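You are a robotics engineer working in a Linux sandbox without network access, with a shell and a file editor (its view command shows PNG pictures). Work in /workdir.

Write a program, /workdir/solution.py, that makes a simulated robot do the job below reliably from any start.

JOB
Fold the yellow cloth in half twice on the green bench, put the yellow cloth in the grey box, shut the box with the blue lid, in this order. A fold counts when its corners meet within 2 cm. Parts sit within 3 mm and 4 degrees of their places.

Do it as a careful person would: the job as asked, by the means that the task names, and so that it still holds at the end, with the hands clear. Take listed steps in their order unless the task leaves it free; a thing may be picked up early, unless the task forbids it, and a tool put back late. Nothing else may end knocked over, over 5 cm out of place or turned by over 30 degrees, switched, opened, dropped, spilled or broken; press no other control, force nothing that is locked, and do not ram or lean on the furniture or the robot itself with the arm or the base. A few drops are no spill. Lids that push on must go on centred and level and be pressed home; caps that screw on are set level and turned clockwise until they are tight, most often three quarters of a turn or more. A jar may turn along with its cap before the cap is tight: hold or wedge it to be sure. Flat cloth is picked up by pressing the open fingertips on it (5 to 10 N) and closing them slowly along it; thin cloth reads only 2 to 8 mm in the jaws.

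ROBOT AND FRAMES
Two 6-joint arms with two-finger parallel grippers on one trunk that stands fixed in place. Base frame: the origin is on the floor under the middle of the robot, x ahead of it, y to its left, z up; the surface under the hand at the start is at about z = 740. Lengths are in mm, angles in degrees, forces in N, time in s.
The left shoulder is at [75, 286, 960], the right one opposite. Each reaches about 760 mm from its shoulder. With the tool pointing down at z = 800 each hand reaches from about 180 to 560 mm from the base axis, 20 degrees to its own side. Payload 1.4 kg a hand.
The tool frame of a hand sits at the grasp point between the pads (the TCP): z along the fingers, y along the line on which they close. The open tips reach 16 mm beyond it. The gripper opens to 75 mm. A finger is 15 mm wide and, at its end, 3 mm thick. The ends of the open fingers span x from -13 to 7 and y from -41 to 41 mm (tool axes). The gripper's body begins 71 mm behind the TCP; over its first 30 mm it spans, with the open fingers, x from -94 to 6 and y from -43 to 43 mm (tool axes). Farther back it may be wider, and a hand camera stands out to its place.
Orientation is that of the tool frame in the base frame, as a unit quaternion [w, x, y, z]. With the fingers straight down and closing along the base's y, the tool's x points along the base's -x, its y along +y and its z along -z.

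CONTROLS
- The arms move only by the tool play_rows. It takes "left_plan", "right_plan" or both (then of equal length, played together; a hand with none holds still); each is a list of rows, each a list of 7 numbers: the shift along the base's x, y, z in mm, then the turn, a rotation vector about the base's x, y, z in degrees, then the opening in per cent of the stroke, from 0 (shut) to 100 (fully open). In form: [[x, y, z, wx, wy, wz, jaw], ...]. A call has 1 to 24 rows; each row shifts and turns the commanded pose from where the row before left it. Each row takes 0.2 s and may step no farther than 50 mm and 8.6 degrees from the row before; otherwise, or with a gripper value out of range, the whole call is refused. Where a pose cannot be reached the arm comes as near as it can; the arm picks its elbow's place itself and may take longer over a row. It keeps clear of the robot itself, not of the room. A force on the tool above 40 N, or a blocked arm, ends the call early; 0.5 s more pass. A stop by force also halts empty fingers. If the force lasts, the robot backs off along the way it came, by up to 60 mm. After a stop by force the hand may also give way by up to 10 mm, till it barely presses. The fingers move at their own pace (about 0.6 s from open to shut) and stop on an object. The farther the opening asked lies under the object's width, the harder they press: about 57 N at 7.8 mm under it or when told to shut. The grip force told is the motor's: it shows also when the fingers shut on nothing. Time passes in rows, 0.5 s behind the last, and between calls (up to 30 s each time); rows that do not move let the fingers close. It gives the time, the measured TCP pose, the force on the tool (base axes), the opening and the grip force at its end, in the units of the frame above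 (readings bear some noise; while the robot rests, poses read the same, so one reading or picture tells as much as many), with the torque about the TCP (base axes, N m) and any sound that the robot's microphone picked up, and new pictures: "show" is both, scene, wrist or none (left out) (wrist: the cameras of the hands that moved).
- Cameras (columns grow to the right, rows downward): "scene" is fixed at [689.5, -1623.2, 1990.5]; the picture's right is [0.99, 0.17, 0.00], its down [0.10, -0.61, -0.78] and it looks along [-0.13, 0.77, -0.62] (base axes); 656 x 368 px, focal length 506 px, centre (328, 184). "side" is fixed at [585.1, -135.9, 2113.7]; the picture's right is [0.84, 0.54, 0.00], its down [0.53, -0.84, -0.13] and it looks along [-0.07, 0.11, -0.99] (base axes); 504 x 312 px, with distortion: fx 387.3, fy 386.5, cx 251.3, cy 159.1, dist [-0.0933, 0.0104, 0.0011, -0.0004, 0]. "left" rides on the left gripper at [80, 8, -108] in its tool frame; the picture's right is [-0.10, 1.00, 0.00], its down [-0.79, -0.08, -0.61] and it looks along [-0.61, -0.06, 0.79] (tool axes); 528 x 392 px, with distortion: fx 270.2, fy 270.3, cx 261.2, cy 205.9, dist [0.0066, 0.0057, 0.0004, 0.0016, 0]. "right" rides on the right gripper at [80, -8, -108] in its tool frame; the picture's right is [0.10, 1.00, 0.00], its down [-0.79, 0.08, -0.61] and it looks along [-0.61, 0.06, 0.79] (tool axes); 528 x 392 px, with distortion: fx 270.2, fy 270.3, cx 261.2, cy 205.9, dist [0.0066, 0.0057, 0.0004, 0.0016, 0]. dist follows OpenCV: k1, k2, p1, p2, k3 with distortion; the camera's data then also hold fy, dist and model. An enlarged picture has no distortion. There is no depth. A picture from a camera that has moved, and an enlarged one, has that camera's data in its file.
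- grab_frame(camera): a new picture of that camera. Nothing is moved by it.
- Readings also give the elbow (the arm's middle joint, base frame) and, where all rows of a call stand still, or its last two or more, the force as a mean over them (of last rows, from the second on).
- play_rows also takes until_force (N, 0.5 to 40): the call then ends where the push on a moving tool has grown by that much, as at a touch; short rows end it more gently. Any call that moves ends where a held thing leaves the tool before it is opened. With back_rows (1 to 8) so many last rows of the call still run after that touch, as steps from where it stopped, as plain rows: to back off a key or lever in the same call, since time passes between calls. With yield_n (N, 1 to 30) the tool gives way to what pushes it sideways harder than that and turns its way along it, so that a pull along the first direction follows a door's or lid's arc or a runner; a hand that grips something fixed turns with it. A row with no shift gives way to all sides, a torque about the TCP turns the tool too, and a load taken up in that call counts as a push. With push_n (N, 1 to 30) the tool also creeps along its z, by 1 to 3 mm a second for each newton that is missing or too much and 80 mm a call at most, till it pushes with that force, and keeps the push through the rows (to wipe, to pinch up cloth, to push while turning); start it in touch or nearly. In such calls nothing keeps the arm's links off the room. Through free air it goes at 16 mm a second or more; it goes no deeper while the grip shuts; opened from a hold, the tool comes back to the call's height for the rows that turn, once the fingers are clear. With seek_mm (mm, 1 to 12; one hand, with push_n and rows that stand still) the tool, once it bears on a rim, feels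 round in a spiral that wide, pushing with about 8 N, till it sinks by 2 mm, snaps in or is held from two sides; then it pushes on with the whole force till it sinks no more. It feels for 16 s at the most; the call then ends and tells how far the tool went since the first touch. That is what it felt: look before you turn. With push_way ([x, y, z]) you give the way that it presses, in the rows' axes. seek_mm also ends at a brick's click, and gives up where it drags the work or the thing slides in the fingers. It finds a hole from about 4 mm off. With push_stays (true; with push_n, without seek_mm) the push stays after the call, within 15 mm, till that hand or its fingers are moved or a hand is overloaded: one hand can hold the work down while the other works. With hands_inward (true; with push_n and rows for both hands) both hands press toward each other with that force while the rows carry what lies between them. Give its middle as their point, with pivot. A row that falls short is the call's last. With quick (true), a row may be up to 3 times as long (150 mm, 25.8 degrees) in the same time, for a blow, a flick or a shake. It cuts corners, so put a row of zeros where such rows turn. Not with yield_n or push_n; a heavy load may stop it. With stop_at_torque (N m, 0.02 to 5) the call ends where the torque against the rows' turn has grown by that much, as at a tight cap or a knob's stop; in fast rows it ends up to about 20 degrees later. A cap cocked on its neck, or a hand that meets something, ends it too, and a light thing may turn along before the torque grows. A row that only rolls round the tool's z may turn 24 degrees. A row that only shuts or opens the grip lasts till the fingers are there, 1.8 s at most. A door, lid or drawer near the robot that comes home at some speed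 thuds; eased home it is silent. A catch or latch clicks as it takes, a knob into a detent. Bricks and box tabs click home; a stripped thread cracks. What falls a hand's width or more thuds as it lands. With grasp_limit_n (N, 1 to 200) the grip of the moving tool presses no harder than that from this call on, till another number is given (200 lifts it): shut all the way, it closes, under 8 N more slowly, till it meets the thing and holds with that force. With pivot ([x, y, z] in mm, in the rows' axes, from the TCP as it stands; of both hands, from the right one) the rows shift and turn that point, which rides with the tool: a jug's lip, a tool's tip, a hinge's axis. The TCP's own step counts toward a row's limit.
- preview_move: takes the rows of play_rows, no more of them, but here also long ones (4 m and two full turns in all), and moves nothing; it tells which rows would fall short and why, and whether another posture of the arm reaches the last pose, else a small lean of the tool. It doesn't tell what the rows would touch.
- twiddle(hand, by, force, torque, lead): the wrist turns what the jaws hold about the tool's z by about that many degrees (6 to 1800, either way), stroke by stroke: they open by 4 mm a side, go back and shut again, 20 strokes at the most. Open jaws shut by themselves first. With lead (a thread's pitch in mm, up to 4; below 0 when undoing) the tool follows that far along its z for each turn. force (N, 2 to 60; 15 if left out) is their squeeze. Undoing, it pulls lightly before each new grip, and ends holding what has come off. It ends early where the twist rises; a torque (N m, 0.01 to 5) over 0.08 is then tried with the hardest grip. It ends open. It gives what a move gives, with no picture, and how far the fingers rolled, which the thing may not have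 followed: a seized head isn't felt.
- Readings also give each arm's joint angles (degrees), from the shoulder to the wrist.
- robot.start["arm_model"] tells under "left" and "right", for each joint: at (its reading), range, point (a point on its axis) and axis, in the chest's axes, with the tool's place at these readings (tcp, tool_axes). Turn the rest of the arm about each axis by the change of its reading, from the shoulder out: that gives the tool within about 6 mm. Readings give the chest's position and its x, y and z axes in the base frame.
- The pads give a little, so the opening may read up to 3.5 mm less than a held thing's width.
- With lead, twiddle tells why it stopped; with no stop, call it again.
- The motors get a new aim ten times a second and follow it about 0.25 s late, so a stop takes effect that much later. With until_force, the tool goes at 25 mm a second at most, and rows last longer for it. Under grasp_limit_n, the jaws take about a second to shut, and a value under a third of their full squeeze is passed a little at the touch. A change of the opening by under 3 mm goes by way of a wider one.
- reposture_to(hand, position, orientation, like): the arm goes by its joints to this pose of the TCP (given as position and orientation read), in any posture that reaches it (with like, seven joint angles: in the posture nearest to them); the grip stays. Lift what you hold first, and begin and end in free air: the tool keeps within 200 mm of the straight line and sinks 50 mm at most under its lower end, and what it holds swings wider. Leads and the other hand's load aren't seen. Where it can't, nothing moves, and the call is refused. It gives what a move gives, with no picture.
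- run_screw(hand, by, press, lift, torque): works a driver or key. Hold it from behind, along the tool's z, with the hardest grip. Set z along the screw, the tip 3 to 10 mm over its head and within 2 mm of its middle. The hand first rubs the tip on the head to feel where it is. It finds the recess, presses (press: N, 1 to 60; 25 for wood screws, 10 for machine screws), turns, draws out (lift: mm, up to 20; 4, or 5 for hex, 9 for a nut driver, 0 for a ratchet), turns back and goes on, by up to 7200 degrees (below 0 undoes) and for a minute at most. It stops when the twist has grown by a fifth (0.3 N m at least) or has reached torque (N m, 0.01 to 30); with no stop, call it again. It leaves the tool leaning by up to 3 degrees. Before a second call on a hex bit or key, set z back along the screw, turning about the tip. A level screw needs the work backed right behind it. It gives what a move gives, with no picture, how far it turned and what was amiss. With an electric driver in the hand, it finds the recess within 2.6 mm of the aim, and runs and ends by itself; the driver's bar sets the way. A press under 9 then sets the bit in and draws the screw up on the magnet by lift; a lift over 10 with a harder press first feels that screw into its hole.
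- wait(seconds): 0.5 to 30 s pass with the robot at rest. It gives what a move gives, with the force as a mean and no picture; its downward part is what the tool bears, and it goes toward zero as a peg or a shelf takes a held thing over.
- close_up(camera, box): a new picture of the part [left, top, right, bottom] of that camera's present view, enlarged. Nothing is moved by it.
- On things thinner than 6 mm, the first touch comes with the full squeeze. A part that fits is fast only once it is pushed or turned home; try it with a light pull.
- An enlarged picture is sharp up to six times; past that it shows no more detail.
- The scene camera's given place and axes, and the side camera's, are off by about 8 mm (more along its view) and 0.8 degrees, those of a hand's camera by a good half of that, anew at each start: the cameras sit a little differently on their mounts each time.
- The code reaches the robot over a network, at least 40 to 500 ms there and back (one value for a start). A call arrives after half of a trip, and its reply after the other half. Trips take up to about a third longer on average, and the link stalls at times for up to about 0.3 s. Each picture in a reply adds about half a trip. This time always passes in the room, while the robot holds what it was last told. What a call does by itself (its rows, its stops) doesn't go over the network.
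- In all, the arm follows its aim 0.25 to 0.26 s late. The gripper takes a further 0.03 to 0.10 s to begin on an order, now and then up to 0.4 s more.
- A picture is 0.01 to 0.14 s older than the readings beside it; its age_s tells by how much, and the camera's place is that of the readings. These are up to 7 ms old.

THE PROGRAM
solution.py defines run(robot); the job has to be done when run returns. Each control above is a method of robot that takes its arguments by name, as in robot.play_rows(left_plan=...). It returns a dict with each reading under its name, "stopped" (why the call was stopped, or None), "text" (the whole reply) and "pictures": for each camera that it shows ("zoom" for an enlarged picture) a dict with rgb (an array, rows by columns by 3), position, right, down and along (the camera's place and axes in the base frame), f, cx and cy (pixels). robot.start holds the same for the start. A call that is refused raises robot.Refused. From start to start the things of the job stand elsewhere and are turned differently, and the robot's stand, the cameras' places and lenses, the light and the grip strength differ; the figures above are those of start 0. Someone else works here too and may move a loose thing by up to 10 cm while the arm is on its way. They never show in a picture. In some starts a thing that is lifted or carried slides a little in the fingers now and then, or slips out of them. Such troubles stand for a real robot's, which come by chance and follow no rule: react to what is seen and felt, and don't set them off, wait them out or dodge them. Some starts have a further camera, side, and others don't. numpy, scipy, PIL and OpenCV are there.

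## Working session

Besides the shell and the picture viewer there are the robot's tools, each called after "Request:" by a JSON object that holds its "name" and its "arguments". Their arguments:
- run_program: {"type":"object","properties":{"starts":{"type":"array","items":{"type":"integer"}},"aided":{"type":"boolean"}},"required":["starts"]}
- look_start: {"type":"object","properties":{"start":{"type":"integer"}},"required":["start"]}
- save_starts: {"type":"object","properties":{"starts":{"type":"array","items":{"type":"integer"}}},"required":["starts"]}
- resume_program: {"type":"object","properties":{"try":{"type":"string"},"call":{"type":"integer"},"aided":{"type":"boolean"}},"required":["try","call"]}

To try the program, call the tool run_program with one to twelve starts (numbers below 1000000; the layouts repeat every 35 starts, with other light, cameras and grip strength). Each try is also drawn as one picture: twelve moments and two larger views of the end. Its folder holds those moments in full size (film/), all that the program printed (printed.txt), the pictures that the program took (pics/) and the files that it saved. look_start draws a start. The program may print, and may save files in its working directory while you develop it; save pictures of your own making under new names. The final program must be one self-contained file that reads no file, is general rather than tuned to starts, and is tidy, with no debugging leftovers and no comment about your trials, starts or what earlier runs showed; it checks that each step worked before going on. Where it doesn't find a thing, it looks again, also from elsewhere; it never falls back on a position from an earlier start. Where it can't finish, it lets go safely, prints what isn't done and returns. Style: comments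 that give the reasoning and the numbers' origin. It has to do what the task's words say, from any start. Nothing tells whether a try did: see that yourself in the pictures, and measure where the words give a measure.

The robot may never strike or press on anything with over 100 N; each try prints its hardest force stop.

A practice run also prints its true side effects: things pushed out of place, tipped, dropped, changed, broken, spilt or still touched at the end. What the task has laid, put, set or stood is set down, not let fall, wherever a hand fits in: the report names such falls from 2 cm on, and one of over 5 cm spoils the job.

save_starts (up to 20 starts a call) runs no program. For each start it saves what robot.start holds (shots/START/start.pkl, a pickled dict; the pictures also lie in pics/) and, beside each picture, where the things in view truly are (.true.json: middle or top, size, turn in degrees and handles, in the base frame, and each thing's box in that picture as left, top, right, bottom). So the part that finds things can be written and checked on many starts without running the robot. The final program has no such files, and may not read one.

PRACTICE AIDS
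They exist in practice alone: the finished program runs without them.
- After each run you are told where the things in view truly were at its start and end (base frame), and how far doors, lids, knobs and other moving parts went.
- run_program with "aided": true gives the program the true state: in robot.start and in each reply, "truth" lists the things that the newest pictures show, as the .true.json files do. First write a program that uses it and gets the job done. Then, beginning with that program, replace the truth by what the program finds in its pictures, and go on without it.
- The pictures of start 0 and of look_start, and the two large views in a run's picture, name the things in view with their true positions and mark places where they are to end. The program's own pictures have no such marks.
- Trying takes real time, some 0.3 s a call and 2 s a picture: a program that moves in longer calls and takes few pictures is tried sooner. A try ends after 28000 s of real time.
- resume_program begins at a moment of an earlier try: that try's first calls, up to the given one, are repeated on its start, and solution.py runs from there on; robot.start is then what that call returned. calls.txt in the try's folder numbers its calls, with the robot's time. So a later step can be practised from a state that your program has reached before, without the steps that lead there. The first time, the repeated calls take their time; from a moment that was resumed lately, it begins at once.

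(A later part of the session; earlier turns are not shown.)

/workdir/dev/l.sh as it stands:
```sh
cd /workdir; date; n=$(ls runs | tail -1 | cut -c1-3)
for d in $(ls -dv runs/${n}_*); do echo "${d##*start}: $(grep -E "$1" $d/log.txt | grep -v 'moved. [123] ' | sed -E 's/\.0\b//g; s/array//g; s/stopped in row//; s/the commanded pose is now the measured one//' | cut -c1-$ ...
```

```bash
cd /workdir; W=80 bash dev/l.sh 'VAR|TROUBLE|^extent|^tips|^top|STOPPED|^gather|END' | cut -c1-760; cat dev/ev.py; S=.62 X=2400 python3 dev/ev.py - 0 12
```

```text
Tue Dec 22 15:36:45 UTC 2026
15: VAR {}|extent [130, 129, 128, 128] [2.2, 2.1]|extents [133, 123] 3.3 3.4|tips all 23 low 16 [[-8, 0], [13, -10], [8, 5]]|top left 33 19.45 2.2|tips all 11 low 0 [[15, -3], [9, 6]]|gather 3 2.49|tips all 20 low 17 [[4, -12], [18, -8], [10, 7]]|
16: VAR {'TOP_SPOT': (30, 38), 'DIAG': 20}|extent [130, 128, 129, 130] [2, 2]|extents [133, 119] 3.3 3.6|tips all 29 low 29 [[10, -14], [23, -21], [9, 4]]|top left 33 11.14 0.1|tips all 28 low 28 [[11, -29], [24, -36], [13, -10]]|top right 36 11.2 2.2|tips all 28 low 28 [[22, -29], [25, -34], [14, -9]]|STOPPED 212.1 [' 10 (right hand): the held thing left the tool; '] [4.5]|gather 2.8 0.54|tips all 29 low 29 [[24, -17], [9, 7], [28, -15], [12, 9]]|
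17: VAR {'DIAG': 20}|extent [120, 130, 129, 130] [5.8, 2.3]|extents [129, 118] 4 3.5|tips all 21 low 21 [[0, -6], [16, -14], [8, 5]]|top left 33 14.46 0.1|tips all 21 low 21 [[-1, -15], [17, -24], [9, -5]]|top left 36 15.64 0|tips all 21 low 21 [[0, -22], [18, -32], [11, -12]]|top left 39 15.64 0.1|tips all 21 low 21 [[2, -33], [19, -43], [12, -23]]|top right 42 14.64 2|TROUBLE fold the corners of the cloth are not where they were|
18: VAR {'DIAG': -20, 'TOP_SPOT': (30, 38)}|extent [131, 131, 131, 128] [2, 1.8]|extents [130, 116] 3.5 3.2|tips all 23 low 19 [[-3, 6], [13, -11], [8, 7]]|top left 33 13.7 0|tips all 23 low 19 [[0, -9], [14, -26], [10, -7]]|top right 36 12.89 1.9|tips all 19 low 0 [[11, -6], [17, -24]]|gather 3.8 2.39|tips all 35 low 35 [[15, -16], [25, -28], [11, 4]]|
19: VAR {'DIAG': -20}|extent [129, 130, 129, 127] [2, 1.9]|extents [137, 120] 3 3.5|tips all 12 low 8 [[-4, 4], [8, 4], [3, 11]]|gather 5.3 -2.43|tips all 19 low 10 [[2, -7], [13, 1], [10, 11]]|
20: VAR {'STRIP_PUSH': 4, 'TOP_SPOT': (30, 38)}|extent [131, 128, 127, 126] [3.2, 2.7]|extents [133, 124] 3.9 5.3|tips all 20 low 14 [[-8, 6], [6, -5], [9, -3], [3, 9]]|top left 33 15.14 6.8|tips all 23 low 14 [[-11, 10], [6, -2], [9, -1], [3, 12]]|top left 30 18.39 1|tips all 26 low 15 [[-14, 16], [6, 0], [8, 2], [2, 15]]|top left 30 20.49 1.5|tips all 11 low 11 [[1, 16], [9, 12], [3, 22]]|gather 7.9 -3.53|tips all 32 low 32 [[-3, -8], [10, 7], [17, -22], [12, 10]]|
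21: VAR {'STRIP_PUSH': 4, 'FAKE': 1}|extent [128, 129, 128, 128] [2.3, 2.1]|extents [135, 121] 3.2 3.8|tips all 21 low 13 [[-8, 1], [12, -7], [7, 6]]|top left 33 18.14 0|tips all 21 low 14 [[-8, -9], [12, -15], [8, -2]]|top left 36 17.95 2.2|STOPPED 200.6 ["left hand short: row 1 (row 1: the arm can't take that pose from|tips all 20 low 13 [[0, -2], [-10, 5], [2, 6], [-5, 17]]|gather 3.1 -0.4|tips all 26 low 22 [[3, -22], [17, -17], [14, -14], [8, 4]]|
22: VAR {'STRIP_YAWS': (8, 14), 'TOP_SPOT': (30, 38)}|extent [130, 130, 128, 128] [2.4, 2.6]|extents [137, 126] 3.5 5.2|tips all 25 low 18 [[-7, 0], [14, -13], [16, -10], [9, 4]]|top left 33 20.95 0.1|tips all 25 low 18 [[-5, -11], [16, -24], [18, -21], [11, -7]]|top left 36 21.39 0|tips all 25 low 16 [[-3, -25], [20, -35], [14, -21]]|top left 39 20.89 0.2|TROUBLE fold the corners of the cloth are not where they were|
23: VAR {'STRIP_YAWS': (8, 14)}|extent [130, 129, 128, 128] [2, 2]|extents [131, 122] 3.4 3.8|tips all 21 low 17 [[-4, -2], [15, -12], [9, 3], [9, 4]]|top left 33 16.45 2.2|tips all 22 low 12 [[10, -6], [12, 5], [6, 16]]|gather 8.1 -2.21|tips all 41 low 27 [[-33, -30], [-21, -22], [-6, -15], [3, -12], [3, -10]]|
26: VAR {'TOP_SPOT': (30, 38)}|extent [131, 131, 126, 128] [2.1, 2]|STOPPED 137.1 [' 9 (left hand): the held thing left the tool; '] [6.4]|extents [132, 117] 3.1 3.6|tips all 19 low 0 [[12, -1], [-1, 14]]|gather 7.3 -2.14|TROUBLE stow the corners of the cloth are not where they were|
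27: VAR {'FAKE': 1}|extent [114, 113] [2.1, 2.2]|STOPPED 81.6 ["left hand short: row 1 (row 1: the arm can't take that pose from |TROUBLE fold the fingers did not get the middle of the cloth|
30: VAR {'STRIP_ALONG': (0, 0), 'TOP_SPOT': (30, 38)}|extent [129, 127, 128, 129] [1.9, 2.2]|extents [133, 121] 3.2 3.5|tips all 20 low 15 [[-6, 1], [11, -9], [8, 6]]|top left 33 15.25 2.1|tips all 11 low 7 [[2, 4], [13, 1], [9, 6]]|gather 3.2 5.48|tips all 20 low 20 [[-4, -3], [11, -11], [10, 9]]|
import sys,glob,cv2,numpy as np,os
runs=sorted(os.listdir('/workdir/runs')); n=sys.argv[1] if len(sys.argv)>1 and sys.argv[1]!='-' else runs[-1][:3]
ds=sorted(glob.glob(f'/workdir/runs/{n}_*'),key=lambda d:int(d.split('start')[-1]))
if len(sys.argv)>2: ds=ds[int(sys.argv[2]):int(sys.argv[3])]
ims=[]
for d in ds:
    if os.path.exists(d+'/ev.png'):
        im=cv2.imread(d+'/ev.png'); im=cv2.resize(im,None,fx=float(os.environ.get("S",.7)),fy=float(os.environ.get("S",.7)),interpolation=cv2.INTER_AREA); cv2.putText(im,d.split('start')[-1],(3,20),0,0.7,(255,255,255),2); ims.append(im[:,:int(os.environ.get("X",1900))])
W=max(i.shape[1] for i in ims); ims=[np.pad(i,((0,3),(0,W+4-i.shape[1]),(0,0))) for i in ims]
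c=max(1,1750//W)
while len(ims)%c: ims.append(ims[0]*0)
cv2.imwrite('/workdir/dev/m.png',np.vstack([np.hstack(ims[k:k+c]) for k in range(0,len(ims),c)]))
```

View /workdir/dev/m.png

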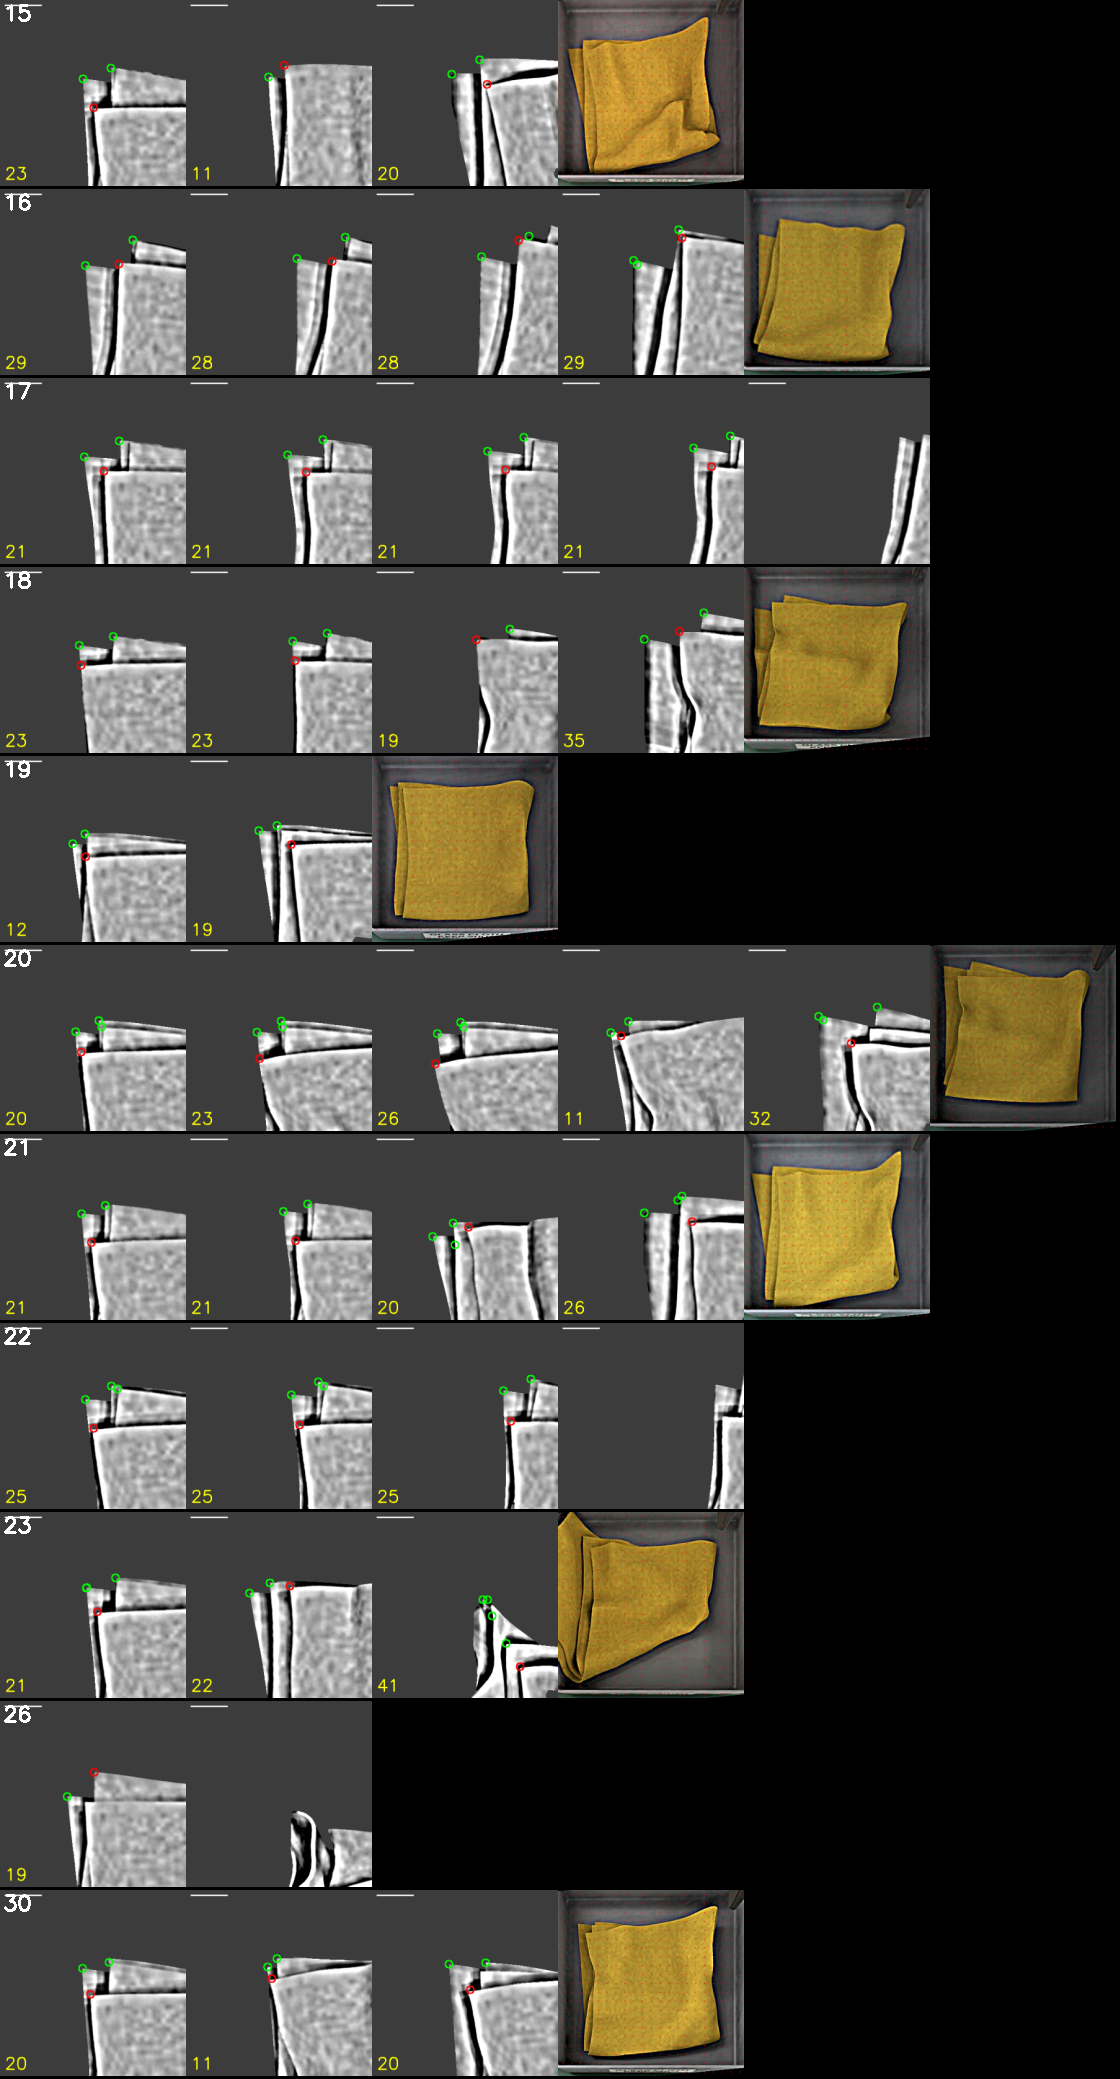

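```bash
cd /workdir; for s in 15 17 22 20 21 23 30; do echo == $s; grep -B1 -E "^top" runs/112_start$s/log.txt | grep -v "^--" | cut -c1-130; done; for s in 19 23 26 20; do echo == $s; grep -E -B6 -A9 "^gather" runs/112_start$s/log.txt | grep -v "^spot" | cut -c1-150; done; ls runs/112_start23/pics | tail -12; ls runs/112_start26/pics | tail -12
```

```text
== 15
settled l 165.7 [474.8  42.9 757.4] err [-0.6 -0.8  0.6] [-0.2 -0.2 -0.1] F [-0.9 -0.5  0.7] w 32.8
top left 33 19.45 2.2
== 17
settled l 201.2 [504.9   1.8 755.7] err [-0.2  0.6 -1.6] [0.  0.  0.1] F [-7.2  4.7 -0.3] w 32.7
top left 33 14.46 0.1
  [moved] 109 232.9 yellow cloth [463.0, -42.0, 744.0] 
top left 36 15.64 0.0
settled l 252.0 [502.8 -15.  756. ] err [-1.7 -0.2 -1.4] [ 0.   0.  -0.3] F [-6.9  4.7  0.1] w 38.9
top left 39 15.64 0.1
settled r 281.1 [506.  -26.2 758.7] err [ 0.6 -0.5  1.4] [ 0.2 -0.1  0.1] F [0.  0.7 0.7] w 42.0
top right 42 14.64 2.0
== 22
  [moved] 96 170.0 yellow cloth [446.0, -40.0, 744.0] 
top left 33 20.95 0.1
  [moved] 108 191.2 yellow cloth [444.0, -49.0, 744.0] 
top left 36 21.39 0.0
  [moved] 120 211.5 yellow cloth [441.0, -58.0, 744.0] 
top left 39 20.89 0.2
== 20
settled l 172.1 [486.2  42.5 760.5] err [ 0.4 -0.4  3. ] [-0.5 -0.3 -0.2] F [-0.2 -0.3  0.8] w 33.2
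top left 33 15.14 6.8
settled l 205.9 [482.1  46.7 757.7] err [-0.5 -0.3  0.3] [-0.1 -0.1 -0.1] F [-0.1 -0.3  1. ] w 30.2
top left 30 18.39 1.0
settled l 237.5 [480.   52.8 758.7] err [-0.2  0.1  1.2] [-0.3 -0.3 -0.3] F [ 0.4 -0.1  0.7] w 30.5
top left 30 20.49 1.5
== 21
  [moved] 98 172.7 yellow cloth [471.0, -22.0, 745.0] 
top left 33 18.14 0.0
settled l 188.6 [505.7  10.8 757.9] err [ 0.7 -0.1 -0.2] [-0.2  0.1  0.1] F [-1.9  0.8 -0.2] w 36.0
top left 36 17.95 2.2
== 23
settled l 168.9 [486.1   2.6 757.2] err [0.6 0.9 0.2] [ 0.2 -0.1  0.2] F [-2.1  2.3  0.1] w 33.0
top left 33 16.45 2.2
== 30
settled l 152.9 [469.4  27.3 755.8] err [-1.   0.7 -1.8] [0.2 0.3 0.1] F [-2.7  1.2 -0.5] w 33.5
top left 33 15.25 2.1
== 19
inspect [[388.0, -99.0], [532.0, -129.0], [552.0, 23.0], [404.0, 43.0]] [146.5 154.  148.7 143. ] [-2.9 -0.6  0. ]
settled r 149.8 [ 459.5 -105.8  773.3] err [0.2 0.5 0.1] [ 0.2 -0.2 -0. ] F [-0.9 -0.3  0.7] w 75.0
edge again -0.05
settled r 152.0 [460.5 -98.1 756.4] err [ 0.1  0.4 -0.8] [-0.   0.   0.2] F [ 0.  -0.5  0.4] w 50.1
gather 5.3 -2.43
  [moved] 110 160.9 yellow cloth [466.0, -38.0, 823.0] 
carry r 160.9 [469.7 -48.6 869. ] err [ 1.8 -0.6  1.8] [ 0.7 -0.1  0.6] F [-2.  -2.1 -0.8] w 5.2
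  [moved] 111 164.1 yellow cloth [496.0, -210.0, 814.0] 
carry r 164.1 [ 502.7 -223.4  859.6] err [-0.2  1.1 -3.6] [ 0.   0.4 -0.3] F [2.4 0.2 0.4] w 5.2
trace box [ 501.7 -377.1  783.7] [ 0.   0.2 -0.2] [63 34  0  0] 121
  [moved] 113 169.4 yellow cloth [499.0, -362.0, 753.0] 
carry r 169.4 [ 503.5 -411.4  758.4] err [0.8 3.1 1.2] [0.2 0.1 0.3] F [-2.1  1.5  0.3] w 5.2
trace box [ 502.5 -372.1  783.5] [-0.2  0.3 -0.1] [41 56 23 58] 180
== 23
inspect [[387.0, -103.0], [538.0, -109.0], [530.0, 50.0], [388.0, 41.0]] [151.5 159.  141.9 143.9] [-1.1  0.3  0. ]
settled r 205.3 [462.9 -93.1 775.3] err [0.9 0.6 1.2] [ 0.1 -0.3  0.2] F [ 0.3 -0.5 -0.4] w 74.9
edge again -0.27
settled r 209.8 [462.2 -85.7 756.3] err [ 0.3  0.3 -1.8] [ 0.   0.1 -0.1] F [ 0.7 -0.1 -0.4] w 49.9
gather 8.1 -2.21
  [moved] 125 220.2 yellow cloth [464.0, -41.0, 796.0] 
carry r 220.2 [463.1 -34.9 869.4] err [2.2 0.1 1.4] [ 0.6 -0.2 -0.1] F [-0.5  0.  -0.6] w 7.3
  [moved] 126 223.9 yellow cloth [410.0, -191.0, 791.0] 
carry r 223.9 [ 398.3 -226.5  863.1] err [ 0.7  0.7 -1. ] [-0.2  0.6  0.2] F [ 2.1  0.7 -0.6] w 7.3
trace box [ 397.3 -377.9  783.4] [ 0.   0.3 -0. ] [65 41  0  0] 124
  [moved] 128 230.1 yellow cloth [401.0, -330.0, 759.0] 
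carry r 230.1 [ 398.6 -415.4  760.4] err [1.7 1.8 2.4] [ 0.2 -0.1 -0. ] F [-2.9  1.5  0.8] w 7.3
trace box [ 398.  -374.3  784.3] [-0.3  0.  -0.1] [41 15 53 62] 178
== 26
inspect [[395.0, -110.0], [540.0, -117.0], [547.0, 32.0], [393.0, 30.0]] [145.6 149.6 153.6 140.7] [-2.   2.2  0. ]
settled r 194.1 [ 467.4 -102.1  775. ] err [-0.6  0.2  0.7] [0.1 0.  0.2] F [-0.4  0.8  0. ] w 75.1
edge again -1.46
settled r 197.5 [467.4 -96.  757.4] err [-0.6 -0.3 -1. ] [0.  0.2 0. ] F [-1.6 -0.8 -0.4] w 50.0
gather 7.3 -2.14
  [moved] 112 212.7 yellow cloth [472.0, -41.0, 790.0] 
carry r 212.7 [466.7 -43.3 868.4] err [-2.2  1.4  0. ] [ 0.4  0.4 -0.1] F [-2.4 -1.8 -1.6] w 6.2
  [moved] 113 216.9 yellow cloth [492.0, -241.0, 789.0] 
carry r 216.9 [ 497.8 -274.   861.7] err [-2.4  1.9 -2.6] [ 0.2  0.8 -0.1] F [-3.1  0.1 -1. ] w 6.2
trace box [ 497.9 -420.6  783.8] [-0.2  0.3 -1. ] [64 19  0  0] 87
  [moved] 115 223.2 yellow cloth [490.0, -380.0, 760.0] 
carry r 223.2 [ 494.8 -463.3  758.5] err [-3.8  2.6  0.2] [ 0.4  0.5 -0.2] F [-2.9  1.3 -0.1] w 6.2
trace box [ 498.9 -421.7  784. ] [-0.2  0.2 -0.3] [44 14 41 56] 158
== 20
inspect [[391.0, -60.0], [544.0, -59.0], [532.0, 94.0], [389.0, 87.0]] [153.3 153.7 143.9 146.6] [-1.2  1.5  0. ]
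settled r 270.9 [466.1 -48.4 774.4] err [-0.3 -0.8 -0.1] [ 0.  -0.2 -0.1] F [-0.1 -0.6  1.2] w 74.7
edge again 0.93
settled r 276.0 [465.8 -39.2 756.7] err [-0.2 -0.5 -1.8] [-0.2  0.1 -0.2] F [0.7 0.1 0.5] w 50.0
gather 7.9 -3.53
  [moved] 154 291.3 yellow cloth [463.0, 10.0, 818.0] 
carry r 291.3 [464.   10.4 868. ] err [-0.2 -1.9 -0.5] [ 0.3  0.1 -0.3] F [-3.4 -2.6 -1.6] w 3.2
  [moved] 155 294.8 yellow cloth [397.0, -169.0, 812.0] 
carry r 294.8 [ 398.3 -171.7  861.8] err [-0.5  0.9 -2.6] [ 0.   0.4 -0.2] F [ 2.7  2.4 -1.6] w 3.2
trace box [ 400.6 -320.   784.1] [-0.2  0.1 -0.6] [65 11  0  0] 79
  [moved] 157 300.6 yellow cloth [403.0, -311.0, 753.0] 
carry r 300.6 [ 400.  -359.1  761.1] err [1.7 3.5 2.6] [ 0.7 -0.  -0. ] F [0.2 0.3 1.7] w 3.2
trace box [ 399.  -320.8  784.2] [-0.1  0.1 -0.1] [43 59 36 58] 196
156_right.json
156_right.png
163_right.json
163_right.png
164_zoom.json
164_zoom.png
167_right.json
167_right.png
168_left.json
168_left.png
170_zoom.json
170_zoom.png
140_right.json
140_right.png
147_right.json
147_right.png
148_zoom.json
148_zoom.png
152_right.json
152_right.png
153_left.json
153_left.png
154_zoom.json
154_zoom.png
```

```bash
cd /workdir; cat > dev/lastpics.py <<'E'
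import cv2,glob,sys,numpy as np
n=sys.argv[1]; a,b=int(sys.argv[2]),int(sys.argv[3]); R=[]
for s in sys.argv[4:]:
    f=sorted(glob.glob(f'runs/{n}_start{s}/pics/*.png'))[a:b or None]; T=[]
    for p in f:
        im=cv2.resize(cv2.imread(p),(440,327)); cv2.putText(im,s+' '+p.split('/')[-1][:-4],(5,20),0,.6,(255,255,255),2); T.append(im)
    R.append(np.hstack(T))
cv2.imwrite('dev/m.png',np.vstack(R))
E
python3 dev/lastpics.py 112 -8 -3 19 23 26 20
```

```text
(no output)
```

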